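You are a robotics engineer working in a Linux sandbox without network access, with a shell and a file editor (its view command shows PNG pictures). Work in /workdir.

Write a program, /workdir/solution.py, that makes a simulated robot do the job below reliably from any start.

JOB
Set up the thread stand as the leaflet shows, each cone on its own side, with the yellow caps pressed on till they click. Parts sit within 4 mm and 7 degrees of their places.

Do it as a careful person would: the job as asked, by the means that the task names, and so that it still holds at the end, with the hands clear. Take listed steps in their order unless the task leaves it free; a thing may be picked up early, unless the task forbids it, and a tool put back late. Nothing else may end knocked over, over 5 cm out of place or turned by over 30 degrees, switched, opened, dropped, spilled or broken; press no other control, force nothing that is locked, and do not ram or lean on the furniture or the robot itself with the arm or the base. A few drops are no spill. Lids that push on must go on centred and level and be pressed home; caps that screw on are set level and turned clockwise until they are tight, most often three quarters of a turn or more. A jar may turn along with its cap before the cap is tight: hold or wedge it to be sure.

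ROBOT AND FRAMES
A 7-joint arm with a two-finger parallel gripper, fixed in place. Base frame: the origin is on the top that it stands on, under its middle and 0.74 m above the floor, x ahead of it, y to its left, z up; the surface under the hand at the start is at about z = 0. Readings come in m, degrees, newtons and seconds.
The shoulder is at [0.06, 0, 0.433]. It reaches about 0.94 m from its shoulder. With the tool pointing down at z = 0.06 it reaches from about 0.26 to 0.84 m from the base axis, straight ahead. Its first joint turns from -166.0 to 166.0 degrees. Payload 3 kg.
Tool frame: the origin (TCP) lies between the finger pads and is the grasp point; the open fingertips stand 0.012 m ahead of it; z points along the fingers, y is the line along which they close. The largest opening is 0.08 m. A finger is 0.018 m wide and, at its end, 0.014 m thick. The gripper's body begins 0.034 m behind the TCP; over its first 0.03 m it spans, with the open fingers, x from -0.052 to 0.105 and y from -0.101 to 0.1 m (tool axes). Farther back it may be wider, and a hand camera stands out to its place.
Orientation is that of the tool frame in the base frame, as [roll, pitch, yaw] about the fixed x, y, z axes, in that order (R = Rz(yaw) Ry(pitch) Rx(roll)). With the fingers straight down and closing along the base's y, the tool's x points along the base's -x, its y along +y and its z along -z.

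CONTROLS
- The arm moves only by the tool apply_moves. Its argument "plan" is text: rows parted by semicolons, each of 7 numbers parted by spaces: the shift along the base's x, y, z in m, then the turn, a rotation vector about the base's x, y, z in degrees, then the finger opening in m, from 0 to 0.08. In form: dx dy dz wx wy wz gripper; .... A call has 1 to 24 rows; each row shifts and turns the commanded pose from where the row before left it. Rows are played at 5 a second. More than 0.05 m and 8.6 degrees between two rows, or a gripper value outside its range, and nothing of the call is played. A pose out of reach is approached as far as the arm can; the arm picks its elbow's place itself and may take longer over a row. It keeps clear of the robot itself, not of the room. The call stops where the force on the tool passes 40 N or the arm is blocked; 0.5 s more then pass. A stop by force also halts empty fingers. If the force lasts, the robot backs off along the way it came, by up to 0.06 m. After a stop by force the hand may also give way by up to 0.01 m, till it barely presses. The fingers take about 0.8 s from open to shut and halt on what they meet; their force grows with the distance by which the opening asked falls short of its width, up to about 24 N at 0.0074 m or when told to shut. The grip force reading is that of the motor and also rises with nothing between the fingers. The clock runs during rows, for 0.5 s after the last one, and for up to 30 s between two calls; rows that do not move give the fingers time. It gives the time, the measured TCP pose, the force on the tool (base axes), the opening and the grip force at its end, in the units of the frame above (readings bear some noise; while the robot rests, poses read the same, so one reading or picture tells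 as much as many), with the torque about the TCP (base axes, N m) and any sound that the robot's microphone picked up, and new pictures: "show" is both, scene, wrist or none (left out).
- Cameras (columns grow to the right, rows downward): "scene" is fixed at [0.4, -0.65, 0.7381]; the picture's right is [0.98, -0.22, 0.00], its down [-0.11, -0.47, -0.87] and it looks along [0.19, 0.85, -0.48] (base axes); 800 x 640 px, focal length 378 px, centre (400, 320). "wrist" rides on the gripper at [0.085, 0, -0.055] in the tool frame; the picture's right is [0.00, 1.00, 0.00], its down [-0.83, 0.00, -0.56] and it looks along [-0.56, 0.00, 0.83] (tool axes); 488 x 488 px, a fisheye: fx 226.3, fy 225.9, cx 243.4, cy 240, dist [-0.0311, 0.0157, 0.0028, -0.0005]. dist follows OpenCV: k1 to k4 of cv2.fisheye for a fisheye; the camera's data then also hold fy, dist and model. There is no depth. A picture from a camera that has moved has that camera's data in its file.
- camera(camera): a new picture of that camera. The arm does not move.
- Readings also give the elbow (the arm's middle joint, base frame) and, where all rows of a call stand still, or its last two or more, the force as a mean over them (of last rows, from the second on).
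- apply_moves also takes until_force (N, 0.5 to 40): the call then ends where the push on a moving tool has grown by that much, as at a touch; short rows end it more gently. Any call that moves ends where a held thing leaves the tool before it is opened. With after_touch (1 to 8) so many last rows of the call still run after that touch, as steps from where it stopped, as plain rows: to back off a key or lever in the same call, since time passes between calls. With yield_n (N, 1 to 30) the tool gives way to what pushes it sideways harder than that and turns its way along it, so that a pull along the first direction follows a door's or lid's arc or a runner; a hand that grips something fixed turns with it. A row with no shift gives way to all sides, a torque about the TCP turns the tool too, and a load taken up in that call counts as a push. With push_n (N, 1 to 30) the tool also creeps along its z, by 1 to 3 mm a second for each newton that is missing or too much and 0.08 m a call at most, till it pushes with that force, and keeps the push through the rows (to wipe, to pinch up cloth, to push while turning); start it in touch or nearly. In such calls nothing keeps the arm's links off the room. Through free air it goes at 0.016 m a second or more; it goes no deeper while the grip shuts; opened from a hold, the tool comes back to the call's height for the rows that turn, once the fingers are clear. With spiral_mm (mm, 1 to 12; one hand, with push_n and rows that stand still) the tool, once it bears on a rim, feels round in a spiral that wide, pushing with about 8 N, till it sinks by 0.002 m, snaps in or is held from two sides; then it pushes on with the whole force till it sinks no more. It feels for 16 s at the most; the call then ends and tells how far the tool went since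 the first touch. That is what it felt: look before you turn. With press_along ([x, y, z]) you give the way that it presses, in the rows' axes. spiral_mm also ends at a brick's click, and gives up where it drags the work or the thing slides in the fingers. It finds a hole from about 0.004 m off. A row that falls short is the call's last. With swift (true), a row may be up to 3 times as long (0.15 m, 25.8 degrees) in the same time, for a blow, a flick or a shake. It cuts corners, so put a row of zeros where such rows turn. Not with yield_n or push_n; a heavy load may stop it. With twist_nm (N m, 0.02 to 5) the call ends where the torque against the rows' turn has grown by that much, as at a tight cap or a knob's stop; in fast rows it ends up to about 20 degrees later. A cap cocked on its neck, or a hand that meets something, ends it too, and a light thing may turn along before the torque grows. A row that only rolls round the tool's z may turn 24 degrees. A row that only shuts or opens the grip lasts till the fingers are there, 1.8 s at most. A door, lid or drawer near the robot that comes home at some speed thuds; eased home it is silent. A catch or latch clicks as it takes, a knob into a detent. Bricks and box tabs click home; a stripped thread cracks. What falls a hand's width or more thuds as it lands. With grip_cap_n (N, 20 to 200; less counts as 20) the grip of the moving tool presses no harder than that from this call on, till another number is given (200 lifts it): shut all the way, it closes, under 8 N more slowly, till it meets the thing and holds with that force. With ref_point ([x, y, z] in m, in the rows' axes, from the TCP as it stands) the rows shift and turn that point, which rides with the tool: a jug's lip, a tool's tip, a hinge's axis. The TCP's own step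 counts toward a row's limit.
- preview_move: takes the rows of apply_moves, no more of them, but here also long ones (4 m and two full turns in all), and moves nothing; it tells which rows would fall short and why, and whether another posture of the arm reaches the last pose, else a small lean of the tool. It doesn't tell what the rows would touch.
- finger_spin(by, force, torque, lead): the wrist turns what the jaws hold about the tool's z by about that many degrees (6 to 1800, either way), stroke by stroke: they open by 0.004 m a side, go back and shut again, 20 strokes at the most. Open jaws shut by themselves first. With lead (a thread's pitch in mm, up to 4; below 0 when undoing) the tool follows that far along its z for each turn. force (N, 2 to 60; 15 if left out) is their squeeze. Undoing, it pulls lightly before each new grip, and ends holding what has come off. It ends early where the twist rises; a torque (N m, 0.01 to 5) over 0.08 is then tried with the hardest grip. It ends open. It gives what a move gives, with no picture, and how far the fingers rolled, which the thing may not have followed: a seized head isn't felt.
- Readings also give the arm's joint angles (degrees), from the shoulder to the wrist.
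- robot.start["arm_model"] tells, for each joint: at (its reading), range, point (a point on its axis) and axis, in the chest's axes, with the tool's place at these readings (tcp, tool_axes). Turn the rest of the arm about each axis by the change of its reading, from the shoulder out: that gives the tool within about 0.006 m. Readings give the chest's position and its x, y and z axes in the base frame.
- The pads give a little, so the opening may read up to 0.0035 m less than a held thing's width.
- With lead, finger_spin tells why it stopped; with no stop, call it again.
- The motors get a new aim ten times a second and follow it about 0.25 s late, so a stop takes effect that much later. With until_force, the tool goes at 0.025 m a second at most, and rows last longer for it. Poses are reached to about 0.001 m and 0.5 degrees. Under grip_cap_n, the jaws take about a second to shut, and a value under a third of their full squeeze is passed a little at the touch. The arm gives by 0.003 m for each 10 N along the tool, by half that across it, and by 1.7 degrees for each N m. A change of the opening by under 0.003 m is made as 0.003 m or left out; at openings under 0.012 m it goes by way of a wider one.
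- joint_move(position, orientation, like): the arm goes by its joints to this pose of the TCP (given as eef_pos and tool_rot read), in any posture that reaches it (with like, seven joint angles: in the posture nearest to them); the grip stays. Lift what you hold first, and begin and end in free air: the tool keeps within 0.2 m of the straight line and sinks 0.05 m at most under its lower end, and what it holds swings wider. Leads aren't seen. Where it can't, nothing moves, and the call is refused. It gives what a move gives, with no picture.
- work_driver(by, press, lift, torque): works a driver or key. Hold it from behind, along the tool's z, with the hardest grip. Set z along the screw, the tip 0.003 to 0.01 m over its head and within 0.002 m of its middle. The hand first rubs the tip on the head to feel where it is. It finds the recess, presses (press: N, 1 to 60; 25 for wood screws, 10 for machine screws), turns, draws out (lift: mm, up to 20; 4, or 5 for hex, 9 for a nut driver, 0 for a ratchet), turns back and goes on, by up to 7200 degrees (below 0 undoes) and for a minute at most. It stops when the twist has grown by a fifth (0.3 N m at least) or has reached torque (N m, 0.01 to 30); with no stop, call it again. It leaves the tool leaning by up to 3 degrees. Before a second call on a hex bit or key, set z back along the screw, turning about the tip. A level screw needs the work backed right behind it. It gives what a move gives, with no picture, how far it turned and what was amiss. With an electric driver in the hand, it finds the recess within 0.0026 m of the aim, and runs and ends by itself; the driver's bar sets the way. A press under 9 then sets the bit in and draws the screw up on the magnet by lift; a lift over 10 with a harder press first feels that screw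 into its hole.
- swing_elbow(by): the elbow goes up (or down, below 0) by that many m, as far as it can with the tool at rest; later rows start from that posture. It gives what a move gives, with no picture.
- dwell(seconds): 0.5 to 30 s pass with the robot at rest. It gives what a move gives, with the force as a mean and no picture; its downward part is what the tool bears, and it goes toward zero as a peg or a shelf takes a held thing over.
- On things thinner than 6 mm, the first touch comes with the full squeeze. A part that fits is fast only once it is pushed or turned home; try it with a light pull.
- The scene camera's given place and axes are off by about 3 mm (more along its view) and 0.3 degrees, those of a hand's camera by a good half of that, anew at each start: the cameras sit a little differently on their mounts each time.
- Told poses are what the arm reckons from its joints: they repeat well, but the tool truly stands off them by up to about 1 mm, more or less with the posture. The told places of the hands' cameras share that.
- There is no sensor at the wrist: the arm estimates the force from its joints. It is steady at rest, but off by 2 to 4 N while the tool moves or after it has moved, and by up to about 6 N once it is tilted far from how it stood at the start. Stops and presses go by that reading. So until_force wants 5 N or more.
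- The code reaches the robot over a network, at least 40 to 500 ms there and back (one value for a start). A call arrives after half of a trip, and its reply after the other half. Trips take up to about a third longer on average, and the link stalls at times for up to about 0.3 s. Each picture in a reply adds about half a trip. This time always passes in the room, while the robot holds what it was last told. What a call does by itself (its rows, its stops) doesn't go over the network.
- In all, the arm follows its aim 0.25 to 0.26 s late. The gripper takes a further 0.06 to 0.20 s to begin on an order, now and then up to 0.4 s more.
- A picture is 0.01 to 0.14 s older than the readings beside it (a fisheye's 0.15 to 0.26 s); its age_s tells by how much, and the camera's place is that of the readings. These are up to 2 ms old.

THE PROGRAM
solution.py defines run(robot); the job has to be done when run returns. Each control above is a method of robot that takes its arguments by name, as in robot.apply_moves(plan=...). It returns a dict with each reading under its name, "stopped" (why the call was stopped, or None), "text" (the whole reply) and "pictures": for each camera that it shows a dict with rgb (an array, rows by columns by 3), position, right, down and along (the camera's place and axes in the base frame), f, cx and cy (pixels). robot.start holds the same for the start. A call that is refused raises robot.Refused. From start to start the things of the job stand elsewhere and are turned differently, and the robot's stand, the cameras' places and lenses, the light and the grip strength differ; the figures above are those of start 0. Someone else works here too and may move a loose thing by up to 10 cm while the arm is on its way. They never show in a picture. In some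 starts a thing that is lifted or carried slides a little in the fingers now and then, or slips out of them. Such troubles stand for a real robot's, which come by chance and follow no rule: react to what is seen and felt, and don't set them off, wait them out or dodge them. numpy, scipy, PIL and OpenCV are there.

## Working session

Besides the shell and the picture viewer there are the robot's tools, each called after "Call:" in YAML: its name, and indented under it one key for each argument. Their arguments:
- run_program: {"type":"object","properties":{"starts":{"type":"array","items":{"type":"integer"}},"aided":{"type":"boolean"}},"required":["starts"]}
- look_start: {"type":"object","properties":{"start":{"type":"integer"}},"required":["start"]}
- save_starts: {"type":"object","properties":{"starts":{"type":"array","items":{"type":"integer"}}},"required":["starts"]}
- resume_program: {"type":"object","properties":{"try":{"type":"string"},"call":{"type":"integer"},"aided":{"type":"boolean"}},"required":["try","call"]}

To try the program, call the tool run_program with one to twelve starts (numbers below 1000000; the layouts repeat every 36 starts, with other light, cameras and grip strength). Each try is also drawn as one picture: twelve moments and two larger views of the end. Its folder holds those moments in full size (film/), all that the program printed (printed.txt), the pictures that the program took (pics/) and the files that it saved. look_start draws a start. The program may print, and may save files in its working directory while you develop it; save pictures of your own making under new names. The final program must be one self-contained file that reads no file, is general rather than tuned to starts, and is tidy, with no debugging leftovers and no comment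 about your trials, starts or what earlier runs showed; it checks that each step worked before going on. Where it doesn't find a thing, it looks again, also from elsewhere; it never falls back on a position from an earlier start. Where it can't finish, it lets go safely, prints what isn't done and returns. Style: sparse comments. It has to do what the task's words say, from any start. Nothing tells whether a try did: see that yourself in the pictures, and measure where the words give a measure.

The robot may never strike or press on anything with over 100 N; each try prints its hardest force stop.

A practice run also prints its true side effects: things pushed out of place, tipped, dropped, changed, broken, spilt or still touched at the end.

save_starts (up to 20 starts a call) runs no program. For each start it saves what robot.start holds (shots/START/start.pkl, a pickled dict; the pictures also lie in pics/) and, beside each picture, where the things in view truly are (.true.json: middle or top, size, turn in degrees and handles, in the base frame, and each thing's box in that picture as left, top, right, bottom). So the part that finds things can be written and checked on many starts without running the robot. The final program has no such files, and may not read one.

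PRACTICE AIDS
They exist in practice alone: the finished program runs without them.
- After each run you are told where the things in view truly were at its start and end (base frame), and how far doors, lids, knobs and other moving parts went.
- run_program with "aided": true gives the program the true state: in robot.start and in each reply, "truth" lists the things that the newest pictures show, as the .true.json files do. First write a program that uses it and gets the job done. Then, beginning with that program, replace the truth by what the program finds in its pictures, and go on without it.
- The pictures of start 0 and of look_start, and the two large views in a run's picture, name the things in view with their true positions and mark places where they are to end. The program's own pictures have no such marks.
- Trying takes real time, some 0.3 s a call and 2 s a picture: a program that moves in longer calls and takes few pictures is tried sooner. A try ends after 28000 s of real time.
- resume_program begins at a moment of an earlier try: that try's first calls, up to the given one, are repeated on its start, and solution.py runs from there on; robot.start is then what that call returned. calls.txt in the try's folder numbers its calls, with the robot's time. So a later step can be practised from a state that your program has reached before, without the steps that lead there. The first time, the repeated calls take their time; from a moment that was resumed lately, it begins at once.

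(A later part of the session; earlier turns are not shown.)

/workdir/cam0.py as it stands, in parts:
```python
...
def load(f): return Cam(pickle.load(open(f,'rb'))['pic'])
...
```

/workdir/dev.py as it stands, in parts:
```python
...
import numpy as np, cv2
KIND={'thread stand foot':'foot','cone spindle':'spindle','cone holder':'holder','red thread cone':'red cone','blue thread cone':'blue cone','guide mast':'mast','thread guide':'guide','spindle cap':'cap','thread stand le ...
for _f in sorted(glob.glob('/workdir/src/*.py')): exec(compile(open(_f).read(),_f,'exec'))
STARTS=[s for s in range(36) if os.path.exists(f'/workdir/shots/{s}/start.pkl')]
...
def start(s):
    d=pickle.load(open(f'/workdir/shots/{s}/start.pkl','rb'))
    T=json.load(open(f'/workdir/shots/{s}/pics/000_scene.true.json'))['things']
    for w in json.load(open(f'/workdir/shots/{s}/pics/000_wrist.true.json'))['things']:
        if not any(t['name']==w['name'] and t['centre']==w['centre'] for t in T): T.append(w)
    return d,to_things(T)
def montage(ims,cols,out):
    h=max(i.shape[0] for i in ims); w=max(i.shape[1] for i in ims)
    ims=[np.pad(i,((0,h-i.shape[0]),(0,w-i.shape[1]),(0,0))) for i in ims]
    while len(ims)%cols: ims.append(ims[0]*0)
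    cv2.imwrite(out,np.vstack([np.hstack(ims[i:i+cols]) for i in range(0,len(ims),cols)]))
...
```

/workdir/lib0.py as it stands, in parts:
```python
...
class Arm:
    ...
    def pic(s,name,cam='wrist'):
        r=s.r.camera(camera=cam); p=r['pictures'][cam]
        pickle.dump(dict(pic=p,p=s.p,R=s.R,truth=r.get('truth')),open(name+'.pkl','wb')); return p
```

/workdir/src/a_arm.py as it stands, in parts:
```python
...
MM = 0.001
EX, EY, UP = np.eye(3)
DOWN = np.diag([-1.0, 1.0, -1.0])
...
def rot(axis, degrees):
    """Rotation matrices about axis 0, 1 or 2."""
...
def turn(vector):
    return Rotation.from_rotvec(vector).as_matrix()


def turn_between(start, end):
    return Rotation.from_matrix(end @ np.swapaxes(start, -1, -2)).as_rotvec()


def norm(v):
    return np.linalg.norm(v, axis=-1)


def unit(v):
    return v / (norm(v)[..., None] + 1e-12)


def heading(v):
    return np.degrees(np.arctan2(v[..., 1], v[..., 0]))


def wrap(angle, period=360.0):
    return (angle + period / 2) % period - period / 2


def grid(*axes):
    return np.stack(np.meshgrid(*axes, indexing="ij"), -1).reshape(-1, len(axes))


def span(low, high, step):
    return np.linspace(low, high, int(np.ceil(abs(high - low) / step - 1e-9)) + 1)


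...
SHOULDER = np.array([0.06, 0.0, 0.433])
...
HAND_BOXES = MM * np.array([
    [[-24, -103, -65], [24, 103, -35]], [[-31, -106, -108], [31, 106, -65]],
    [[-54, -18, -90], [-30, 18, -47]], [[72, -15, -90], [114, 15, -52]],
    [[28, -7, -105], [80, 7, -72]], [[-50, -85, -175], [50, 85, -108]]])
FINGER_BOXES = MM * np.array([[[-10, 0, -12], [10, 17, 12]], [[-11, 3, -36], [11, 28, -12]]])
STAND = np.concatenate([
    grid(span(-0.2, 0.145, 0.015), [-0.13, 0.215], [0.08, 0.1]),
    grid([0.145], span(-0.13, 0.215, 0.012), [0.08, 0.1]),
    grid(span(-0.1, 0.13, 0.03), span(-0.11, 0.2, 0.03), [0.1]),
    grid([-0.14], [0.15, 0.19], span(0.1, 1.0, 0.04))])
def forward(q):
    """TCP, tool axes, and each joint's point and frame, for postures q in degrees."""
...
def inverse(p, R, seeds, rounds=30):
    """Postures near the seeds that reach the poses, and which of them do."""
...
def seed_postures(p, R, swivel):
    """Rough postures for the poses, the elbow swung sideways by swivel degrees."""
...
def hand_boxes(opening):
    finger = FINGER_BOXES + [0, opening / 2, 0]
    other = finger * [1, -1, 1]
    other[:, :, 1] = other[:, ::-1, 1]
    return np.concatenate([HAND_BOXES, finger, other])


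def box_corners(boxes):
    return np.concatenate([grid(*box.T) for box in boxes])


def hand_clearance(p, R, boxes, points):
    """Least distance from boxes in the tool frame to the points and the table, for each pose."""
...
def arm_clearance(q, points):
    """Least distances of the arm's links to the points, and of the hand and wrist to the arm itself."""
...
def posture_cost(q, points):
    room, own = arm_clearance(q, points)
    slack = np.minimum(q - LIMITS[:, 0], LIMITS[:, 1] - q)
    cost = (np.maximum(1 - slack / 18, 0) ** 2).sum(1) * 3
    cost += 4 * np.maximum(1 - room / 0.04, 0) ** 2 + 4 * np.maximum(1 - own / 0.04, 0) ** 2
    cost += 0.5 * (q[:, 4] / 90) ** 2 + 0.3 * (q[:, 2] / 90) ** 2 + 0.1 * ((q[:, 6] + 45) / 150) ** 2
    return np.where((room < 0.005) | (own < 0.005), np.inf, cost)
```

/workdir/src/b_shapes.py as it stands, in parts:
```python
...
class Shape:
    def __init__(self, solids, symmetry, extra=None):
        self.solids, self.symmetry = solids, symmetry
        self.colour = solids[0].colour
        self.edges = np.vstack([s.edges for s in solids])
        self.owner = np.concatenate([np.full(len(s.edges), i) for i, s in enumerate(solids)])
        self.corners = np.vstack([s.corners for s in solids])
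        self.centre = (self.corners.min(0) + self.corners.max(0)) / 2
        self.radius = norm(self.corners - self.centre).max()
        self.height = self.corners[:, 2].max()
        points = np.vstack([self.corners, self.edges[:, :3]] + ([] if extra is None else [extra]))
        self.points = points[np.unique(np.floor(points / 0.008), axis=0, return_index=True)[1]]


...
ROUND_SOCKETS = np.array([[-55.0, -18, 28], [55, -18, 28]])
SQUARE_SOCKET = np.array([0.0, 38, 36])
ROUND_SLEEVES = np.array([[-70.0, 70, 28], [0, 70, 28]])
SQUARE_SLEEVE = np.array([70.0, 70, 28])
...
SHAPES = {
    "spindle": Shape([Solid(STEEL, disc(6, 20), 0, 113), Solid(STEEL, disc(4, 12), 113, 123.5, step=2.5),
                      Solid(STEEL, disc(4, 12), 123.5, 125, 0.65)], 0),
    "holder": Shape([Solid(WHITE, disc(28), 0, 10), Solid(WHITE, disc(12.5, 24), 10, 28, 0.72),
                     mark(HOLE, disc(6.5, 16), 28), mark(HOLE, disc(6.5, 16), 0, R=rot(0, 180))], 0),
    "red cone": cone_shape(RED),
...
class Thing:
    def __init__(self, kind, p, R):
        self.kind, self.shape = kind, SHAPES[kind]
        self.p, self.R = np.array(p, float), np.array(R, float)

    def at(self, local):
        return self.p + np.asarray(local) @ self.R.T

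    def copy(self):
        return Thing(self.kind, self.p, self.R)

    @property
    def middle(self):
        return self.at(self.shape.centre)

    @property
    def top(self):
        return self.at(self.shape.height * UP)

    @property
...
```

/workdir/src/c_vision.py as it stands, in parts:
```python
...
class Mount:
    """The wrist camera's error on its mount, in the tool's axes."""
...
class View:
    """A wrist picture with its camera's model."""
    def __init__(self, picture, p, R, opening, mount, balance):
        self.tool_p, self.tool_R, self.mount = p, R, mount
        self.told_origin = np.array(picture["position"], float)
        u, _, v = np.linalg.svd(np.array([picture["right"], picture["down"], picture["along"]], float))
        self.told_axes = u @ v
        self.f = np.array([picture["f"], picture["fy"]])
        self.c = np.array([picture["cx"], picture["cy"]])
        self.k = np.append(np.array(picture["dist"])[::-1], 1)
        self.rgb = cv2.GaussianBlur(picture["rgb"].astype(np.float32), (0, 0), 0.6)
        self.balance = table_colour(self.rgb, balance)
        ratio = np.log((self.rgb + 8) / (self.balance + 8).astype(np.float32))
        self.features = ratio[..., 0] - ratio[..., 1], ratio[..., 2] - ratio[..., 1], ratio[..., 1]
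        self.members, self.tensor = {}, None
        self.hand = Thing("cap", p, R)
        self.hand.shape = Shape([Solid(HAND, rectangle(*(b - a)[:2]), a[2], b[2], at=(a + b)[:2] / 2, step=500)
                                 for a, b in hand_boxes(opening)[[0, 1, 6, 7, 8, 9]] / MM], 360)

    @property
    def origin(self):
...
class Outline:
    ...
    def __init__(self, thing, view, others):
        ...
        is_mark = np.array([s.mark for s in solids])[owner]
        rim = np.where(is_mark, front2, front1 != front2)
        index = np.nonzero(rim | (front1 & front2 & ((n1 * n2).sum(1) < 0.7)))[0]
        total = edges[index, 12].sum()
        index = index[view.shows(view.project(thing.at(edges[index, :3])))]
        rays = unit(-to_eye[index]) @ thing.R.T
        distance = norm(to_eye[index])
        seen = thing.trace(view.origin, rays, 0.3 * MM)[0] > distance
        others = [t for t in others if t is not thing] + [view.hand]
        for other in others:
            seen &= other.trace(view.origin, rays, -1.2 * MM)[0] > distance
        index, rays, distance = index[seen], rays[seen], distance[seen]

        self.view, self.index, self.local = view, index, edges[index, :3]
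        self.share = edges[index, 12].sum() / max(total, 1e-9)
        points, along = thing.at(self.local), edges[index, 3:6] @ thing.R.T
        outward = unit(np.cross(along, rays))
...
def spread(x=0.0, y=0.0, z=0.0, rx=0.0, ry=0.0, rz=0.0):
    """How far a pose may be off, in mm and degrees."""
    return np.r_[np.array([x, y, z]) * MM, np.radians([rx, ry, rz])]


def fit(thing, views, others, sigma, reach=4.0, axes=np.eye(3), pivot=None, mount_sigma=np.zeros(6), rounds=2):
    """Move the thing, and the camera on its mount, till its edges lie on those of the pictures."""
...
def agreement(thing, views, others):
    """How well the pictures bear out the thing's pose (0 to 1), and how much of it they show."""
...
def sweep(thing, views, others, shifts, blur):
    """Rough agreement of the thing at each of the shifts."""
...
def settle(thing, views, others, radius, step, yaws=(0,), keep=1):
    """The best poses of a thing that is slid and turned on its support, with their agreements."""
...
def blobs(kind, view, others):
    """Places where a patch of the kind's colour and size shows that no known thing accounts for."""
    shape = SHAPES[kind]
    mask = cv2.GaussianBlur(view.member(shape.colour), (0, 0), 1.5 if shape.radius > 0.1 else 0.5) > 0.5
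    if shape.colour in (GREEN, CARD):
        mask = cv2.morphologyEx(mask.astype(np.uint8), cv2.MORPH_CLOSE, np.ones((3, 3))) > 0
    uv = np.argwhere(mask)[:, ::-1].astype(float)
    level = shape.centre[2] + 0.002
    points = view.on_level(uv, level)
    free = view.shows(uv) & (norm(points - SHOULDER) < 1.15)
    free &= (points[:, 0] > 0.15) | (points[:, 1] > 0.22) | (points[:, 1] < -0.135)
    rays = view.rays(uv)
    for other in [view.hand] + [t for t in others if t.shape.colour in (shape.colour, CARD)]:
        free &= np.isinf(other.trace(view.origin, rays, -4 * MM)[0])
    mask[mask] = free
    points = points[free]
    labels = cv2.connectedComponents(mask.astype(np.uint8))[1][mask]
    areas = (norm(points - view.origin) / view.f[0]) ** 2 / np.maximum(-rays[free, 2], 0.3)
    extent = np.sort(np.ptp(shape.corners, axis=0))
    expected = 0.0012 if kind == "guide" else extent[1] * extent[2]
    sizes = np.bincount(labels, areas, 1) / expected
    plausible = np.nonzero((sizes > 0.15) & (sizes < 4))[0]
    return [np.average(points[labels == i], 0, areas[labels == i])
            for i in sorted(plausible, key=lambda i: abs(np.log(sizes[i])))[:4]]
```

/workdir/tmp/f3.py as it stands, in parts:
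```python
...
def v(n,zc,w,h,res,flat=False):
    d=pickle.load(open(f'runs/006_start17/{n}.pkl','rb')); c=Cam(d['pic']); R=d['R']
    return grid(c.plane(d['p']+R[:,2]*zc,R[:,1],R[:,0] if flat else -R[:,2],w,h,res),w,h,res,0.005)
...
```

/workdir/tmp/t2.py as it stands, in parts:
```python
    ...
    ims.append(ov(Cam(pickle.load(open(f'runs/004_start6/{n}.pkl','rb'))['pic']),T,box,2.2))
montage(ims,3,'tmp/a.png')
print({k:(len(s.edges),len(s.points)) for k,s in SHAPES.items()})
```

View /workdir/start0/pics/000_scene.png

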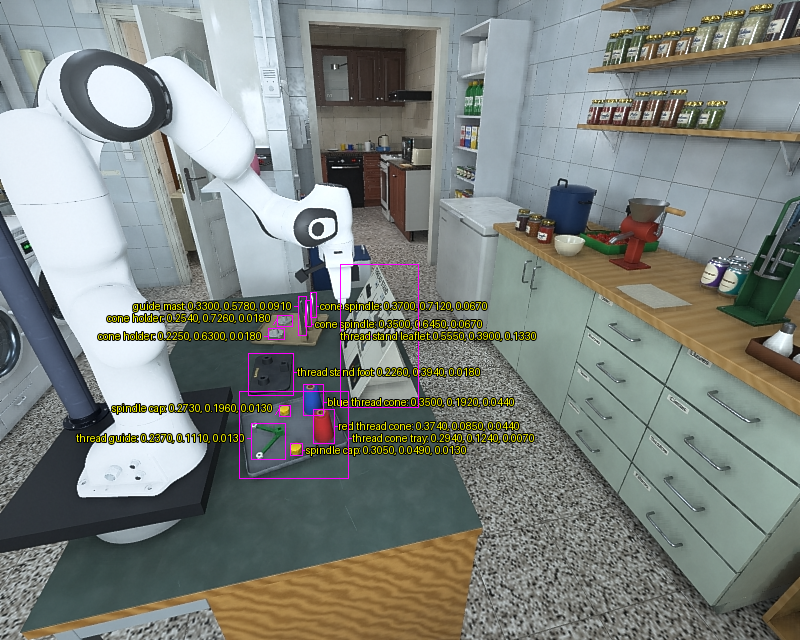

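View /workdir/start0/pics/000_wrist.png

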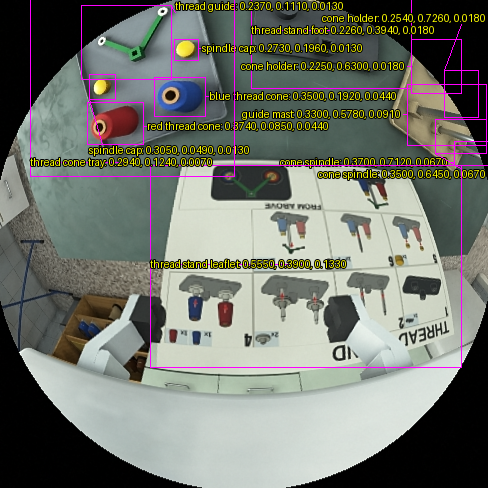

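```bash
cd /workdir; cat solution.py; cat lib0.py; ls runs; ls runs/006_start17 runs/006_start17/pics | head -120; python3 -c "
import json;T=json.load(open('shots/0/pics/000_scene.true.json'));print(T['things'][:3])"
```

```text
import sys,os
sys.path.insert(0,'/workdir')
from lib0 import *
exec(open('/workdir/src/a_arm.py').read())
LOG=open('log.txt','w')
def log(*a): print(*a,file=LOG,flush=True)
def run(robot):
    a=Arm(robot)
    def st(n,p=None,R=None):
        r=a.last; log(n,r['t'],np.round((a.p-p)*1000,1) if p is not None else a.p,np.round(np.degrees(turn_between(R,a.R)),2) if R is not None else '',r['ft_force'],r['stopped'],r['joint angles'])
    def jm(q):
        p,R,_,_=forward(np.array(q,float))
        try:
            a.last=robot.joint_move(position=[float(v) for v in p],orientation=[float(v) for v in Rot.from_matrix(R).as_euler('xyz',degrees=True)],like=[float(v) for v in q]); log('want',np.round(q,1)); st('jm',p,R)
        except robot.Refused as e: log('refused',np.round(q,1),e)
        return p,R
    a.go([*a.p[:2],0.4])
    p,R=jm([0,0,0,120,0,60,0]); log(a.last['text'])
    p,R=jm([20,10,20,120,-20,60,-100])
    for k in range(3): a.rows([[0,0,0,0,0,0,.08]]); st('zero',p,R)
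    for k in range(5): a.rows([[.0005,0,0,0,0,0,.08]]); p=p+[.0005,0,0]; st('+.5x',p,R)
    for k in range(5): a.rows([[-.0005,0,0,0,0,0,.08]]); p=p-[.0005,0,0]; st('-.5x',p,R)
    for k in range(3): a.rows([[0,0,-.02,0,0,0,.08]]*2); p=p-[0,0,.04]; st('-40z',p,R)
    for k in range(3): a.rows([[0,0,-.003,0,0,0,.08]]*4,until_force=8); p=p-[0,0,.012]; st('-12z uf',p,R)
    for k in range(3): a.go(p,R); st('go',p,R)
    p,R=jm([20,10,20,120,-20,60,-100])
    p,R=jm([22,10,20,120,-20,60,-100])
    p,R=jm([60,10,-20,120,20,60,100])
    p,R=jm([60,10,-20,120,20,60,-190])
    for r,z,th,yw in ((.26,.25,0,0),(.2,.2,-30,0),(.17,.15,-45,0),(.17,.15,45,0),(.17,.15,30,90),(.84,.13,30,180)):
        P=np.array([SHOULDER*[1,1,0]+[r*np.cos(.9),r*np.sin(.9),z]]); R=(rot(2,yw+51.6)@rot(1,abs(th))@DOWN if th>0 else rot(2,yw+51.6+180)@rot(1,th)@DOWN)[None]
        c=[(posture_cost(q,STAND)[0],q[0]) for q,ok in(inverse(P,R,seed_postures(P,R,sw)) for sw in(0,30,-30,60,-60)) if ok[0]]
        if not c: log('no ik',r,z,th,yw); continue
        c,q=min(c,key=lambda v:v[0]); log('--',r,z,th,yw,c,arm_clearance(q[None],STAND)); jm([50,0,0,120,0,60,q[6]]); p,R=jm(q)
        for dz in(-.03,.06): 
            a.rows([[0,0,dz/4,0,0,0,.08]]*4); p=p+[0,0,dz]; st('dz',p,R)
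import numpy as np, pickle
from scipy.spatial.transform import Rotation as Rot
def Rz(a): return Rot.from_euler('z',a,degrees=True).as_matrix()
def Ry(a): return Rot.from_euler('y',a,degrees=True).as_matrix()
DOWN=np.diag([-1.,1,-1])
class Arm:
    def __init__(s,robot):
        s.r=robot; s.last=robot.start; s.g=0.08; s.n=0
    @property
    def p(s): return np.array(s.last['eef_pos'],float)
    @property
    def R(s): return Rot.from_euler('xyz',s.last['tool_rot'],degrees=True).as_matrix()
    def rows(s,rows,**k):
        plan='; '.join(' '.join('%.5f'%v for v in r) for r in rows)
        s.last=s.r.apply_moves(plan=plan,**k); return s.last
    def go(s,p,R=None,g=None,step=0.045,**k):
        if g is not None: s.g=g
        R=s.R if R is None else R
        d=np.array(p)-s.p; w=Rot.from_matrix(R@s.R.T).as_rotvec(degrees=True)
        n=int(max(1,np.ceil(np.linalg.norm(d)/step),np.ceil(np.linalg.norm(w)/8.4)))
        return s.rows([[*(d/n),*(w/n),s.g]]*n,**k)
    def grip(s,g,**k):
        s.g=g; return s.rows([[0]*6+[g]],**k)
    def pic(s,name,cam='wrist'):
        r=s.r.camera(camera=cam); p=r['pictures'][cam]
        pickle.dump(dict(pic=p,p=s.p,R=s.R,truth=r.get('truth')),open(name+'.pkl','wb')); return p
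002_start1
004_start6
005_start17
006_start17
007_start17
runs/006_start17:
calls.txt
done_ca0.pkl
done_co0.pkl
done_gu.pkl
done_ho0.pkl
done_ma.pkl
done_sp0.pkl
film
film.png
held_cone.pkl
held_e cap.pkl
held_guide.pkl
held_indle.pkl
held_mast.pkl
held_older.pkl
in_ca0.pkl
in_co0.pkl
in_gu.pkl
in_ho0.pkl
in_ma.pkl
in_sp0.pkl
log.txt
over_ca0.pkl
over_co0.pkl
over_gu.pkl
over_ho0.pkl
over_ma.pkl
over_sp0.pkl
pics
pre_cone.pkl
pre_e cap.pkl
pre_guide.pkl
pre_indle.pkl
pre_mast.pkl
pre_older.pkl
printed.txt
show_ca0.pkl
show_ca1.pkl
show_co0.pkl
show_co1.pkl
show_gu0.pkl
show_gu1.pkl
show_gu2.pkl
show_ho0.pkl
show_ho1.pkl
show_ma0.pkl
show_ma1.pkl
show_sp0.pkl
show_sp1.pkl
solution.py

runs/006_start17/pics:
000_scene.json
000_scene.png
000_wrist.json
000_wrist.png
008_wrist.json
008_wrist.png
013_wrist.json
013_wrist.png
017_scene.json
017_scene.png
019_scene.json
019_scene.png
026_wrist.json
026_wrist.png
031_wrist.json
031_wrist.png
034_wrist.json
034_wrist.png
035_scene.json
035_scene.png
041_wrist.json
041_wrist.png
046_wrist.json
046_wrist.png
050_scene.json
050_scene.png
052_scene.json
052_scene.png
060_wrist.json
060_wrist.png
064_wrist.json
064_wrist.png
067_wrist.json
067_wrist.png
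068_scene.json
068_scene.png
074_wrist.json
074_wrist.png
078_wrist.json
078_wrist.png
082_scene.json
082_scene.png
084_scene.json
084_scene.png
091_wrist.json
091_wrist.png
095_wrist.json
095_wrist.png
098_wrist.json
098_wrist.png
099_scene.json
099_scene.png
104_wrist.json
104_wrist.png
109_wrist.json
109_wrist.png
112_scene.json
112_scene.png
114_scene.json
114_scene.png
120_wrist.json
120_wrist.png
125_wrist.json
125_wrist.png
128_wrist.json
128_wrist.png
129_scene.json
[{'name': 'thread stand foot', 'centre': [0.226, 0.394, 0.018], 'size': [0.2, 0.12, 0.036], 'yaw': -91.0, 'tilt': 0, 'foot_top_z': [0.0, 0.036], 'box': [248, 353, 293, 395]}, {'name': 'cone spindle', 'centre': [0.37, 0.712, 0.067], 'size': [0.012, 0.012, 0.125], 'yaw': -107.0, 'tilt': 0, 'foot_top_z': [0.004, 0.129], 'box': [310, 292, 316, 317]}, {'name': 'cone holder', 'centre': [0.254, 0.726, 0.018], 'size': [0.056, 0.056, 0.028], 'yaw': -107.0, 'tilt': 0, 'foot_top_z': [0.004, 0.032], 'box': [277, 315, 292, 326]}]
```

```bash
cd /workdir; cat > tmp/m1.py <<'E'
exec(open('dev.py').read())
ims=[]
for n in ['pre_indle','held_indle','over_sp0','pre_older','held_older','over_ho0','pre_cone','held_cone','over_co0','held_e cap','over_ca0','in_ca0','pre_mast','held_mast','over_ma','pre_guide','held_guide','over_gu']:
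    d=pickle.load(open(f'runs/006_start17/{n}.pkl','rb'))
    im=d['pic']['rgb'][40:400,64:424,::-1].copy(); cv2.putText(im,n,(3,14),0,.5,(0,0,255),1); ims.append(im)
montage(ims[:9],3,'tmp/a.png'); montage(ims[9:],3,'tmp/b.png')
E
python3 tmp/m1.py; cat runs/006_start17/log.txt | head -90
```

```text
at cone spindle [0.7109, -0.3377, 0.1134] [180.0, -0.1, -45.4] F [-0.6, -0.9, 0.5] w 0.0401 0.1 None {'joint angles': [-35.1, 59.0, 10.2, 75.7, -12.2, 46.3, -156.0]}
grip [0.7109, -0.3377, 0.1134] [180.0, -0.1, -45.3] F [-0.8, -0.9, 0.4] w 0.0109 27.7 None {'mean force': [-0.76, -0.93, 0.38], 'joint angles': [-35.1, 58.9, 10.2, 75.7, -12.2, 46.3, -156.0]}
lift [0.7114, -0.3381, 0.1513] [-179.8, 0.3, -44.9] F [0.9, -1.6, -1.0] w 0.0109 28.4 None {'joint angles': [-35.8, 54.8, 11.2, 77.2, -11.7, 49.4, -156.8]}
show [0.4587, 0.5273, 0.5244] [-180.0, 0.0, -65.1] F [0.1, -1.6, 0.5] w 0.0112 27.7 None {'joint angles': [12.3, 28.0, 54.6, 78.4, -22.6, 84.9, -49.4]}
show [0.4779, 0.4847, 0.4878] [180.0, 74.7, -64.6] F [-0.5, 2.1, -1.3] w 0.0112 28.0 None {'joint angles': [-35.3, 55.7, 88.7, 115.8, 25.6, 38.1, -95.2]}
over sp0 [0.5252, -0.2654, 0.1446] [180.0, 0.2, -90.4] F [0.0, 0.4, 0.6] w 0.0112 28.2 None {'joint angles': [-90.0, 51.9, 57.7, 123.3, -66.6, 46.3, -77.3]}
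touch [0.5252, -0.2661, 0.1196] [180.0, 0.2, -90.4] F [-0.3, -0.3, 1.9] w 0.0112 28.1 stopped in row 10: the force on the tool changed by as much as was asked; the commanded pose now lies on the row's line, as far along as the tool got {'joint angles': [-87.5, 54.0, 54.1, 121.9, -69.0, 44.5, -76.1], 'stopped in row 10': "the force on the tool changed by as much as was asked; the commanded pose now lies on the row's line, as far along as the tool got"}
spiral [0.5282, -0.2638, 0.1173] [179.5, 0.2, -90.0] F [-11.9, -0.6, 11.2] w 0.0112 28.0 None {'mean force': [-1.35, -0.9, 8.45], 'joint angles': [-85.3, 53.0, 52.5, 121.3, -67.1, 43.7, -77.0], 'the tool went since the first touch': [0.003, 0.0023, -0.0021]}
t: 53.6
eef_pos: [0.5282, -0.2638, 0.1173]
tool_rot: [179.5, 0.2, -90.0]
ft_force: [-11.9, -0.6, 11.2]
mean force: [-1.35, -0.9, 8.45]
ft_torque: [-0.1, 0.17, 0.14]
grip_width: 0.0112
gripper_force: 28.0
joint angles: [-85.3, 53.0, 52.5, 121.3, -67.1, 43.7, -77.0]
elbow: [0.1479, -0.2758, 0.583]
joints allow a turn about the tool's z of: [280.0, -130.0]
the tool went since the first touch: [0.003, 0.0023, -0.0021]
chest position: [-0.0001, -0.0001, 0.433]
chest axes: [[1.0, 0.0, 0.0002], [0.0, 1.0, -0.0001], [-0.0002, 0.0001, 1.0]]
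[('cone spindle', [0.524, -0.267, 0.073], [0.01, 0.135], 0, 151.0)]
at cone holder [0.6608, -0.2228, 0.0342] [180.0, 0.2, -89.6] F [1.5, 0.4, 1.6] w 0.07 0.1 None {'joint angles': [-60.5, 70.4, 44.1, 93.3, -65.5, 46.0, -76.0]}
grip [0.6606, -0.2231, 0.034] [-179.8, -0.2, -89.7] F [0.7, -1.4, 1.5] w 0.0211 28.0 None {'mean force': [0.95, -1.02, 1.27], 'joint angles': [-60.3, 70.2, 43.9, 93.5, -65.9, 45.6, -75.4]}
lift [0.6608, -0.2227, 0.0734] [-180.0, 0.2, -90.2] F [-0.5, -0.6, 0.5] w 0.0211 28.3 None {'joint angles': [-62.9, 66.3, 47.1, 96.7, -63.7, 48.2, -75.6]}
show [0.4443, 0.5572, 0.508] [179.6, -0.2, -64.4] F [-0.9, -1.5, 0.9] w 0.0211 28.1 None {'joint angles': [-95.6, -27.3, 140.8, 75.5, 17.0, 83.4, -69.4]}
show [0.4477, 0.5481, 0.5008] [179.3, 75.2, -65.5] F [0.1, 1.9, -1.9] w 0.0211 27.7 None {'joint angles': [-103.1, -17.3, 139.1, 107.4, 92.7, 78.0, -118.0]}
over ho0 [0.5245, -0.2659, 0.1704] [179.9, -0.1, -90.0] F [-0.4, -0.5, 0.6] w 0.018 28.0 None {'joint angles': [-93.5, 51.1, 62.4, 124.4, -65.5, 49.4, -78.3]}
touch [0.5246, -0.2659, 0.1282] [180.0, -0.1, -90.0] F [-0.1, -0.8, 2.0] w 0.018 27.9 None {'joint angles': [-89.9, 55.2, 57.2, 122.3, -70.5, 47.1, -75.9]}
spiral [0.5253, -0.2693, 0.1005] [-179.9, 0.6, -90.4] F [0.8, 4.6, 8.3] w 0.0112 27.6 None {'mean force': [-1.89, -0.5, 7.77], 'joint angles': [-86.1, 56.2, 51.9, 120.3, -70.5, 43.5, -76.1], 'the tool went since the first touch': [-0.0003, -0.003, 0.0002]}
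t: 112.1
eef_pos: [0.5253, -0.2693, 0.1005]
tool_rot: [-179.9, 0.6, -90.4]
ft_force: [0.8, 4.6, 8.3]
mean force: [-1.89, -0.5, 7.77]
ft_torque: [0.28, 0.19, 0.01]
grip_width: 0.0112
gripper_force: 27.6
joint angles: [-86.1, 56.2, 51.9, 120.3, -70.5, 43.5, -76.1]
elbow: [0.144, -0.2859, 0.567]
joints allow a turn about the tool's z of: [280.0, -130.0]
the tool went since the first touch: [-0.0003, -0.003, 0.0002]
chest position: [-0.0001, -0.0001, 0.433]
chest axes: [[1.0, 0.0, 0.0001], [0.0, 1.0, -0.0001], [-0.0001, 0.0001, 1.0]]
[('cone spindle', [0.525, -0.268, 0.073], [0.01, 0.135], 2, 167.0), ('cone holder', [0.525, -0.267, 0.042], [0.028, 0.056], 0, 110.0)]
at red thread cone [0.1534, -0.3425, 0.0719] [179.8, 0.3, -134.7] F [-1.1, 0.0, 1.6] w 0.0704 0.0 None {'joint angles': [-84.2, 30.2, -2.8, 151.0, -60.0, -1.7, -71.9]}
grip [0.1539, -0.3427, 0.0719] [179.8, 0.3, -134.7] F [-0.7, 0.1, 1.7] w 0.0405 28.4 None {'mean force': [-0.66, -0.04, 1.9], 'joint angles': [-84.2, 30.2, -2.6, 151.0, -59.9, -1.6, -71.9]}
lift [0.154, -0.3427, 0.1127] [-179.8, 0.1, -134.8] F [-0.6, -1.3, -1.2] w 0.0405 27.8 None {'joint angles': [-96.7, 21.3, 10.2, 156.1, -51.7, 4.4, -80.9]}
show [0.4492, 0.5424, 0.5181] [179.6, -0.1, -64.4] F [-0.6, 0.3, 0.1] w 0.0384 27.6 None {'joint angles': [-75.5, -55.5, 88.7, 73.8, 56.8, 100.5, -88.3]}
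show [0.4644, 0.5158, 0.4931] [179.3, 74.9, -65.3] F [0.7, 2.3, -2.9] w 0.0384 28.2 None {'joint angles': [-82.7, -31.6, 107.0, 109.4, 103.9, 96.0, -118.1]}
over co0 [0.5248, -0.2662, 0.2156] [-179.8, -0.1, -89.9] F [-1.7, 0.7, -0.4] w 0.0384 28.2 None {'joint angles': [-150.3, -35.2, 121.6, 127.4, 46.6, 42.4, -151.4]}
touch [0.5245, -0.2663, 0.174] [-179.8, -0.1, -89.9] F [-0.5, 0.7, 0.4] w 0.0384 27.7 None {'joint angles': [-150.6, -44.2, 122.9, 125.5, 58.3, 43.4, -158.1]}
spiral [0.5303, -0.2681, 0.1139] [179.4, 0.3, -89.8] F [-7.1, 3.6, 6.9] w 0.0384 28.0 None {'mean force': [-1.48, -0.52, 6.17], 'joint angles': [-156.1, -52.0, 129.8, 120.6, 64.9, 42.2, -161.0], 'the tool went since the first touch': [0.0053, -0.0019, 0.0012]}
t: 172.7
eef_pos: [0.5303, -0.2681, 0.1139]
tool_rot: [179.4, 0.3, -89.8]
ft_force: [-7.1, 3.6, 6.9]
mean force: [-1.48, -0.52, 6.17]
ft_torque: [0.07, 0.37, 0.15]
grip_width: 0.0384
gripper_force: 28.0
joint angles: [-156.1, -52.0, 129.8, 120.6, 64.9, 42.2, -161.0]
elbow: [0.343, 0.0561, 0.5859]
joints allow a turn about the tool's z of: [280.0, -50.0]
the tool went since the first touch: [0.0053, -0.0019, 0.0012]
chest position: [0.0, -0.0001, 0.433]
chest axes: [[1.0, 0.0, 0.0001], [0.0, 1.0, -0.0001], [-0.0001, 0.0001, 1.0]]
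[('red thread cone', [0.525, -0.266, 0.078], [0.038, 0.118], 0, -134.0), ('cone spindle', [0.524, -0.267, 0.073], [0.01, 0.135], 0, -121.0), ('cone holder', [0.525, -0.266, 0.042], [0.028, 0.056], 0, 115.0)]
at spindle cap [0.2901, -0.2791, 0.0251] [-179.2, 0.0, -134.8] F [-2.5, 4.5, 15.5] w 0.0496 0.0 None {'joint angles': [-148.1, -74.1, 126.6, 142.9, 111.6, 55.4, -158.0]}
grip [0.2908, -0.281, 0.0253] [-179.2, 0.2, -134.8] F [1.8, -0.4, 17.4] w 0.0248 28.0 None {'mean force': [0.57, 0.48, 16.27], 'joint angles': [-148.4, -74.2, 126.4, 142.7, 111.4, 55.6, -158.0]}
lift [0.2876, -0.2762, 0.0532] [179.1, -0.2, -135.2] F [-0.7, -0.6, -0.7] w 0.0248 27.4 None {'joint angles': [-145.7, -71.3, 122.6, 145.8, 105.8, 56.7, -155.4]}
show [0.4399, 0.5637, 0.5059] [180.0, 0.0, -64.5] F [-0.5, -1.7, 0.6] w 0.0248 28.0 None {'joint angles': [-78.1, -70.5, 74.4, 70.8, 75.6, 110.5, -89.7]}
show [0.4414, 0.564, 0.5047] [179.1, 75.2, -65.3] F [-0.2, 2.2, -2.3] w 0.0248 27.6 None {'joint angles': [-74.3, -48.3, 95.1, 107.5, 120.3, 104.5, -110.2]}
over ca0 [0.5252, -0.2663, 0.1593] [179.8, 0.1, -90.1] F [0.1, -1.4, 1.4] w 0.0248 27.7 None {'joint angles': [-145.9, -54.2, 117.5, 123.4, 68.3, 50.8, -162.3]}
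touch [0.5264, -0.2663, 0.1454] [179.8, 0.1, -90.1] F [-0.5, -0.8, 1.5] w 0.0248 28.2 stopped in row 7: the force on the tool changed by as much as was asked; the commanded pose now lies on the row's line, as far along as the tool got {'joint angles': [-147.2, -55.4, 119.3, 122.7, 69.9, 50.0, -162.9], 'stopped in row 7': "the force on the tool changed by as much as was asked; the commanded pose now lies on the row's line, as far along as the tool got"}
spiral [0.5256, -0.2715, 0.145] [180.0, 0.0, -90.2] F [-0.2, 1.5, 6.8] w 0.0248 28.5 None {'mean force': [-0.04, -0.27, 7.8], 'joint angles': [-147.9, -55.6, 119.5, 122.4, 70.1, 49.9, -163.4], 'the tool went since the first touch': [-0.0001, -0.005, -0.0002]}
t: 224.6
eef_pos: [0.5256, -0.2715, 0.145]
tool_rot: [180.0, 0.0, -90.2]
ft_force: [-0.2, 1.5, 6.8]
mean force: [-0.04, -0.27, 7.8]
ft_torque: [0.13, -0.04, 0.05]
grip_width: 0.0248
gripper_force: 28.5
joint angles: [-147.9, -55.6, 119.5, 122.4, 70.1, 49.9, -163.4]
elbow: [0.338, 0.0901, 0.5778]
joints allow a turn about the tool's z of: [280.0, -50.0]
the tool went since the first touch: [-0.0001, -0.005, -0.0002]
chest position: [0.0, -0.0001, 0.433]
```

View /workdir/tmp/a.png

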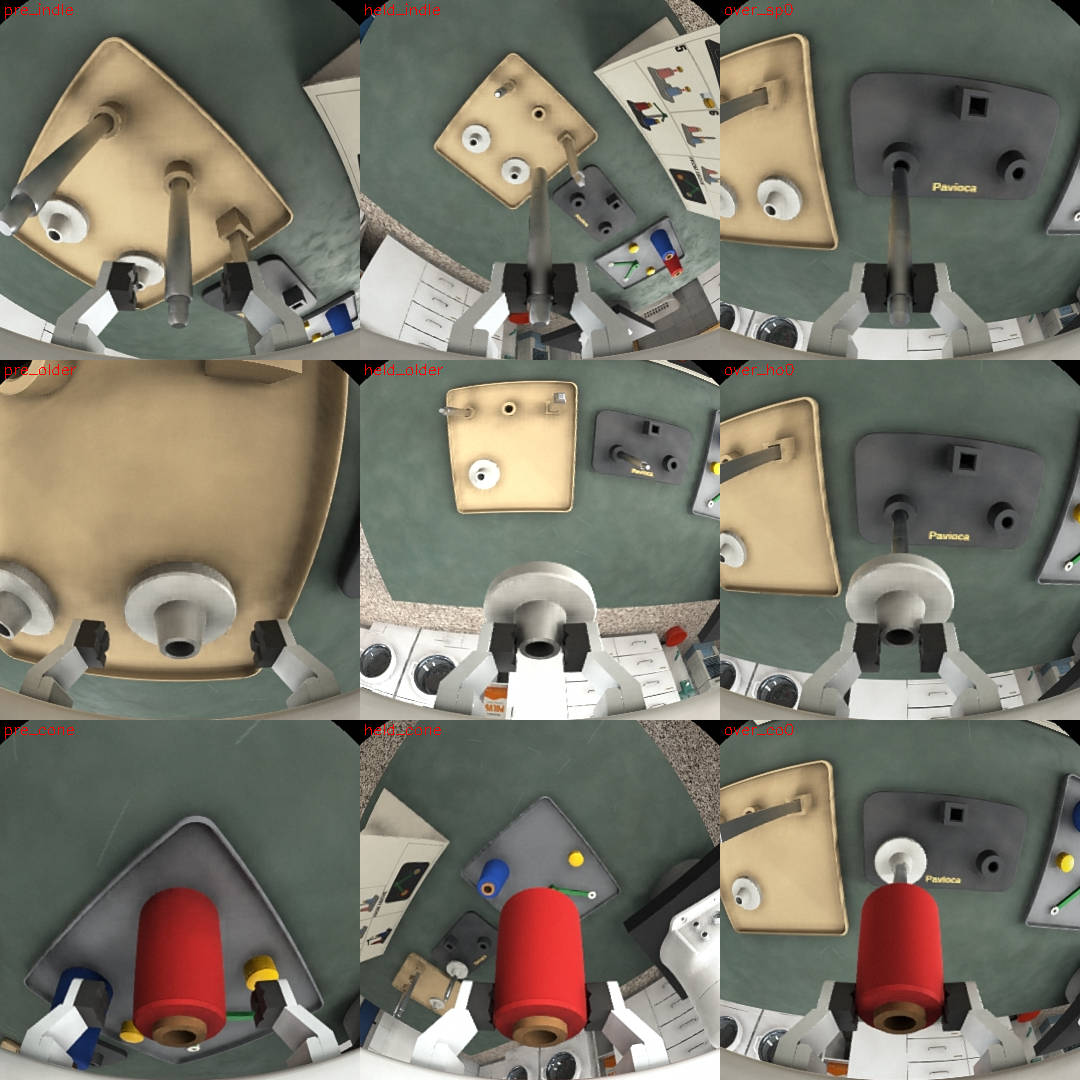

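View /workdir/tmp/b.png

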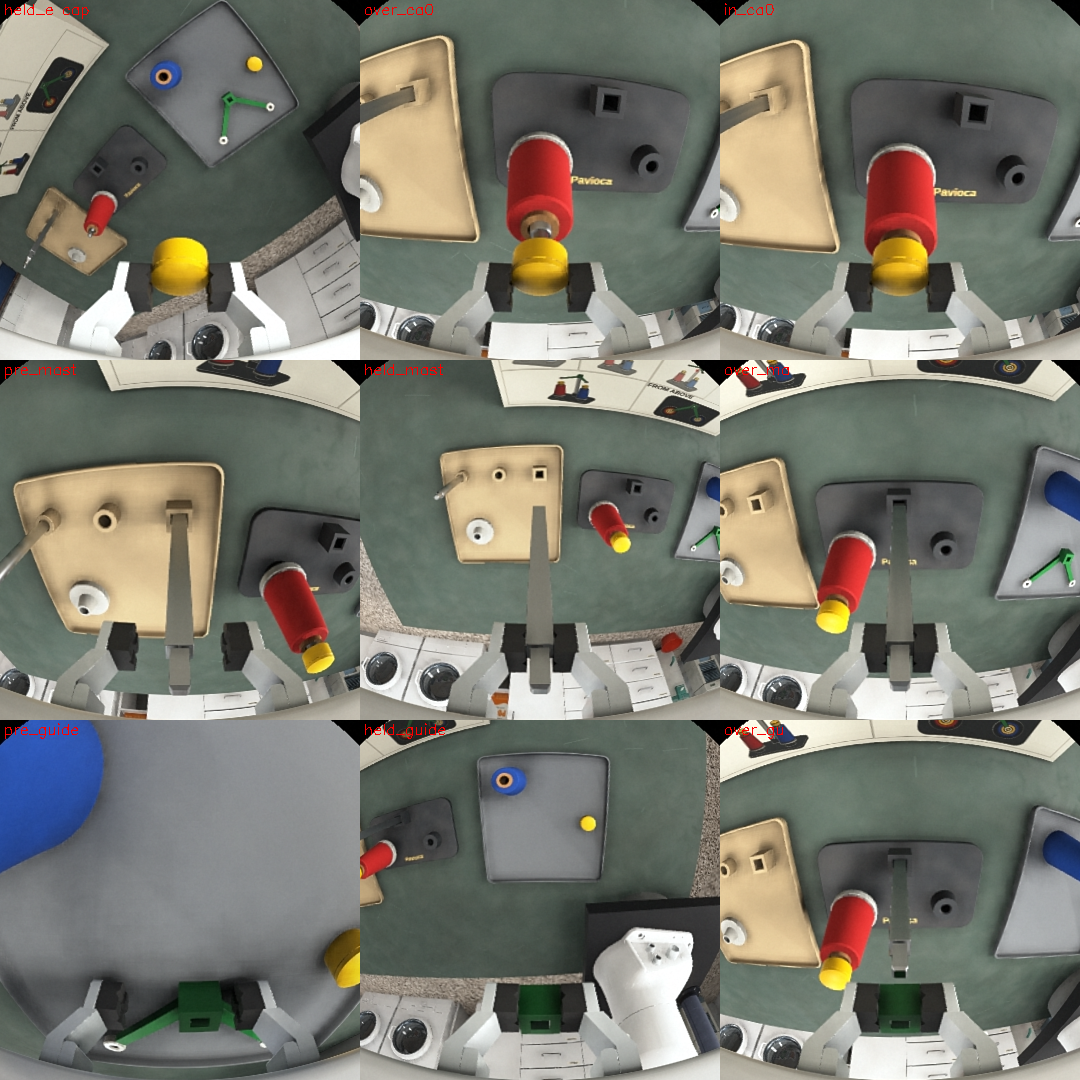

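```bash
cd /workdir; df -h . | tail -1
python3 - <<'E'
import re
s=open('src/b_shapes.py').read()
s=s.replace("""        self.centre = (self.corners.min(0) + self.corners.max(0)) / 2
""","""        self.box = np.array([self.corners.min(0), self.corners.max(0)])
        self.centre = self.box.mean(0)
""")
s=s.replace("""        self.p, self.R = np.array(p, float), np.array(R, float)

""","""        self.p, self.R = np.array(p, float), np.array(R, float)
        self.base, self.fitted, self.doubt = None, False, 0

""")
s=s.replace("""        return Thing(self.kind, self.p, self.R)

""","""        return Thing(self.kind, self.p, self.R)

    def out_of(self, p, R):
        \"\"\"The thing, given in the frame at p and R, in the base frame.\"\"\"
        return Thing(self.kind, p + R @ self.p, R @ self.R)

    def within(self, p, R):
        return Thing(self.kind, (self.p - p) @ R, R.T @ self.R)

""")
open('src/b_shapes.py','w').write(s)
s=open('src/c_vision.py').read()
s=s.replace("""                                 for a, b in hand_boxes(opening)[[0, 1, 6, 7, 8, 9]] / MM], 360)
""","""                                 for a, b in hand_boxes(opening)[[0, 1, 6, 7, 8, 9]] / MM], 360)
        self.carried = []
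""")
s=s.replace("others = [t for t in others if t is not thing] + [view.hand]","others = [t for t in others if t is not thing] + [view.hand] + view.carried")
s=s.replace("for other in [view.hand] + [t for","for other in [view.hand] + view.carried + [t for")
open('src/c_vision.py','w').write(s)
E
cat > src/d_motion.py <<'E'


# ---------------------------------------------------------------- moving

CAMERA = np.array([0.085, 0.0, -0.055])
SWIVELS = (0, 30, -30, 60, -60)


class Trouble(Exception):
    """A step went wrong, and the scene needs a new look."""


def tool_axes(yaw, tilt):
    return rot(2, yaw) @ rot(1, tilt) @ DOWN


def way_out(R):
    """The direction in which an empty hand leaves a grasp."""
    return unit(UP - R[..., 2])


def best_postures(p, R, points, near):
    """The best posture for each pose, and its cost."""
    n = len(SWIVELS)
    seeds = np.concatenate([seed_postures(p, R, swivel) for swivel in SWIVELS])
    q, reached = inverse(np.tile(p, (n, 1)), np.tile(R, (n, 1, 1)), seeds)
    cost = np.where(reached, posture_cost(q, points), np.inf) + norm(q - near) / 600
    best = cost.reshape(n, -1).argmin(0) * len(p) + np.arange(len(p))
    return q[best], cost[best]


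def rate_strokes(p, R, strokes, gap, boxes, points, near):
    """Costs of straight strokes from poses with the given gaps, and the postures at their far ends."""
    for part in (0.3, 0.6, 1.0):
        gap = np.minimum(gap, hand_clearance(p + part * strokes, R, boxes, points))
    cost, postures = np.full(len(p), np.inf), np.zeros((len(p), 7))
    free = np.nonzero(gap > 0.002)[0]
    if len(free):
        low, low_cost = best_postures(p[free], R[free], points, near)
        postures[free], reached = inverse(p[free] + strokes[free], R[free], low)
        high_cost = np.where(reached, posture_cost(postures[free], points), np.inf)
        cost[free] = low_cost + high_cost / 2 + 5 * np.maximum(1 - gap[free] / 0.02, 0) ** 2
    return cost, postures


def route(start, goal, opening, load, points):
    """Postures by which the arm and its load get to the goal clear of the points, or None."""
    boxes = hand_boxes(opening)

    def gaps(q):
        p, R = forward(q)[:2]
        gap = np.minimum(hand_clearance(p, R, boxes, points), np.minimum(*arm_clearance(q, points)) + 0.01)
        if load:
            gap = np.minimum(gap, hand_clearance(p + R @ load.p, R @ load.R, load.shape.box[None], points))
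        return gap, p

    end_gaps, ends = gaps(np.array([start, goal]))

    def clear(a, b):
        gap, p = gaps(a + span(0, 1, 2 / max(abs(b - a).max(), 2))[:, None] * (b - a))
        return (gap > np.minimum((end_gaps - 0.004 + 0.2 * norm(p[:, None] - ends)).min(1), 0.03)).all()

    def raised(q):
        p, R = forward(q)[:2]
        out = (p - SHOULDER) * [1, 1, 0]
        inward = unit(out) * np.clip((0.47 - norm(out)) / 0.2, -1, 1)
        shifts = np.array([rise * (UP + pull * inward) for rise in (0.04, 0.08, 0.14, 0.22, 0.3) for pull in (0, 0.6)])
        found, reached = inverse(p + shifts, np.tile(R, (len(shifts), 1, 1)), np.tile(q, (len(shifts), 1)))
        return [(norm(shift), [via]) for shift, via in zip(shifts[reached], found[reached])]

    if clear(start, goal):
        return [goal]
    ups, downs = ([(0, [])] + [(cost, via) for cost, via in raised(q) if clear(q, via[0])] for q in (start, goal))
    pairs = sorted(((a + b, up, down) for a, up in ups for b, down in downs), key=lambda pair: pair[0])
    for _, up, down in pairs[1:]:
        if clear((up + [start])[0], (down + [goal])[0]):
            return up + down + [goal]
    for _, up, down in pairs[::4]:
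        a, b = (up + [start])[0], (down + [goal])[0]
        for _, via in raised((a + b) / 2)[1::2]:
            if clear(a, via[0]) and clear(via[0], b):
                return up + via + down + [goal]
    return None


class Arm:
    def __init__(self, robot):
        self.robot, self.opening, self.clicks = robot, 0.08, 0
        self.read(robot.start)
        self.aim = self.p, self.R

    def read(self, reply):
        self.p = np.array(reply["eef_pos"], float)
        self.R = Rotation.from_euler("xyz", reply["tool_rot"], degrees=True).as_matrix()
        self.q = np.array(reply["joint angles"], float)
        self.width, self.force = reply["grip_width"], np.array(reply["ft_force"], float)
        self.clicks += "click" in reply.get("text", "")
        dev.reply(reply)  # dev
        return not reply.get("stopped")

    def slide(self, p, R=None, step=0.03, **options):
        """Move the tool straight to a pose; tells whether it got there."""
        R = self.aim[1] if R is None else R
        shift, swing = p - self.aim[0], np.degrees(turn_between(self.aim[1], R))
        rows = int(np.clip(np.ceil(max(norm(shift) / step, norm(swing) / 6)), 1, 24))
        row = " ".join(f"{v:.6f}" for v in np.r_[shift / rows, swing / rows, self.opening])
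        arrived = self.read(self.robot.apply_moves(plan="; ".join([row] * rows), **options))
        self.aim = (p, R) if arrived else (self.p, self.R)
        return arrived

    def shift(self, by, **options):
        return self.slide(self.aim[0] + by, **options)

    def grip(self, opening):
        self.opening = min(opening, 0.08)
        self.shift(np.zeros(3))

    def swing(self, q):
        p, R = forward(q)[:2]
        angles = Rotation.from_matrix(R).as_euler("xyz", degrees=True)
        try:
            arrived = self.read(self.robot.joint_move(position=p.tolist(), orientation=angles.tolist(), like=q.tolist()))
        except self.robot.Refused as refusal:
            raise Trouble(f"the arm refused a move ({refusal})")
        self.aim = (p, R) if arrived else (self.p, self.R)
        return arrived

    def picture(self):
        reply = self.robot.camera(camera="wrist")
        self.read(reply)
        return reply["pictures"]["wrist"]
E
cat > src/e_scene.py <<'E'


# ---------------------------------------------------------------- what is where

COUNTS = {"leaflet": 1, "spindle tray": 1, "cone tray": 1, "foot": 1, "red cone": 1, "blue cone": 1,
          "spindle": 2, "mast": 1, "holder": 2, "cap": 2, "guide": 1}
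FLOORS = {"spindle tray": 0.004, "cone tray": 0.004, "foot": 0.008}
RODS = {"spindle": ROUND_SLEEVES, "mast": SQUARE_SLEEVE[None]}
CREDIBLE = {"leaflet": 0.3, "spindle tray": 0.35, "cone tray": 0.3, "foot": 0.4, "spindle": 0.35, "mast": 0.35}


def credible(kind):
    return CREDIBLE.get(kind, 0.42)


def all_yaws(kind):
    return np.arange(0, SHAPES[kind].symmetry or 1, 10)


class Scene:
    def __init__(self):
        self.things = []

    def all(self, kind):
        return [t for t in self.things if t.kind == kind]

    def missing(self):
        return [kind for kind, count in COUNTS.items() if len(self.all(kind)) < count]

    def others(self, thing):
        return [t for t in self.things if t is not thing]

    def points(self, without=None):
        return np.concatenate([STAND] + [t.at(t.shape.points) for t in self.others(without)])

    def support(self, p):
        """The tray or foot under a point, if any, and the height of the floor there."""
        for t in self.things:
            if t.kind in FLOORS and (abs((p - t.p) @ t.R) < t.shape.box[1])[:2].all():
                return t, t.p[2] + FLOORS[t.kind]
        return None, 0.0

    def move(self, thing, pose):
        """Give the thing a new pose; what rests on it goes along."""
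        for rider in self.things:
            if rider.base is thing:
                moved = rider.within(thing.p, thing.R).out_of(pose.p, pose.R)
                rider.p, rider.R = moved.p, moved.R
        thing.p, thing.R = pose.p, pose.R

    def refined(self, thing, views, reach=4.0):
        """The thing's pose fitted to the views within the freedom that it has, and its agreement."""
        trial, others = thing.copy(), self.others(thing)
        turns = 3 if thing.shape.symmetry else 0
        if thing.kind in RODS:
            fit(trial, views, others, spread(0.7, 0.7, 0.3, 1.5, 1.5, turns), reach, pivot=trial.at(0.012 * UP))
        else:
            fit(trial, views, others, spread(4, 4, rz=turns), reach, pivot=trial.middle)
        return agreement(trial, views, others)[0], trial

    def candidates(self, kind, views, others):
        """Upright poses for a thing of the kind that the views suggest, the best first."""
        found = []
        if kind in RODS:
            for tray in self.all("spindle tray"):
                for sleeve in RODS[kind]:
                    rod = Thing(kind, tray.at(MM * sleeve * [1, 1, 0]) + FLOORS[tray.kind] * UP, tray.R)
                    fit(rod, views, others, spread(1, 1, 0, 1, 1), 2.5, pivot=rod.at(0.012 * UP))
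                    found.append((agreement(rod, views, others)[0], rod))
        else:
            shape, tried = SHAPES[kind], []
            radius = max(0.015, shape.radius * 0.55)
            for place in (place for view in views for place in blobs(kind, view, others)):
                if all(norm(place - other) > radius / 3 for other in tried):
                    tried.append(place)
                    trial = Thing(kind, place - shape.centre, np.eye(3))
                    trial.p[2] = self.support(place)[1] if shape.radius < 0.1 else 0
                    found.append(settle(trial, views, others, radius, radius / 6, all_yaws(kind), keep=3)[0])
        return sorted(found, key=lambda f: -f[0])

    def overlaps(self, thing, others):
        """Whether the thing would be where another one of its size class is."""
        big = thing.shape.radius > 0.1
        return any((t.shape.radius > 0.1) == big
                   and norm((t.middle - thing.middle)[:2]) < (0.15 if big else 0.8 * (t.shape.box[1, 0] + thing.shape.box[1, 0]))
                   and "guide" not in (t.kind, thing.kind) or t.kind == thing.kind and norm(t.p - thing.p) < 0.02
                   for t in others)

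    def discover(self, views, kinds):
        for kind in kinds:
            for score, thing in self.candidates(kind, views, self.things) if kind in self.missing() else []:
                take = score > credible(kind) and kind in self.missing() and not self.overlaps(thing, self.things)
                dev.found("discover", thing, score, take)  # dev
                if take:
                    thing.base = self.support(thing.middle)[0] if thing.shape.radius < 0.1 else None
                    self.things.append(thing)

    def follow(self, thing, views):
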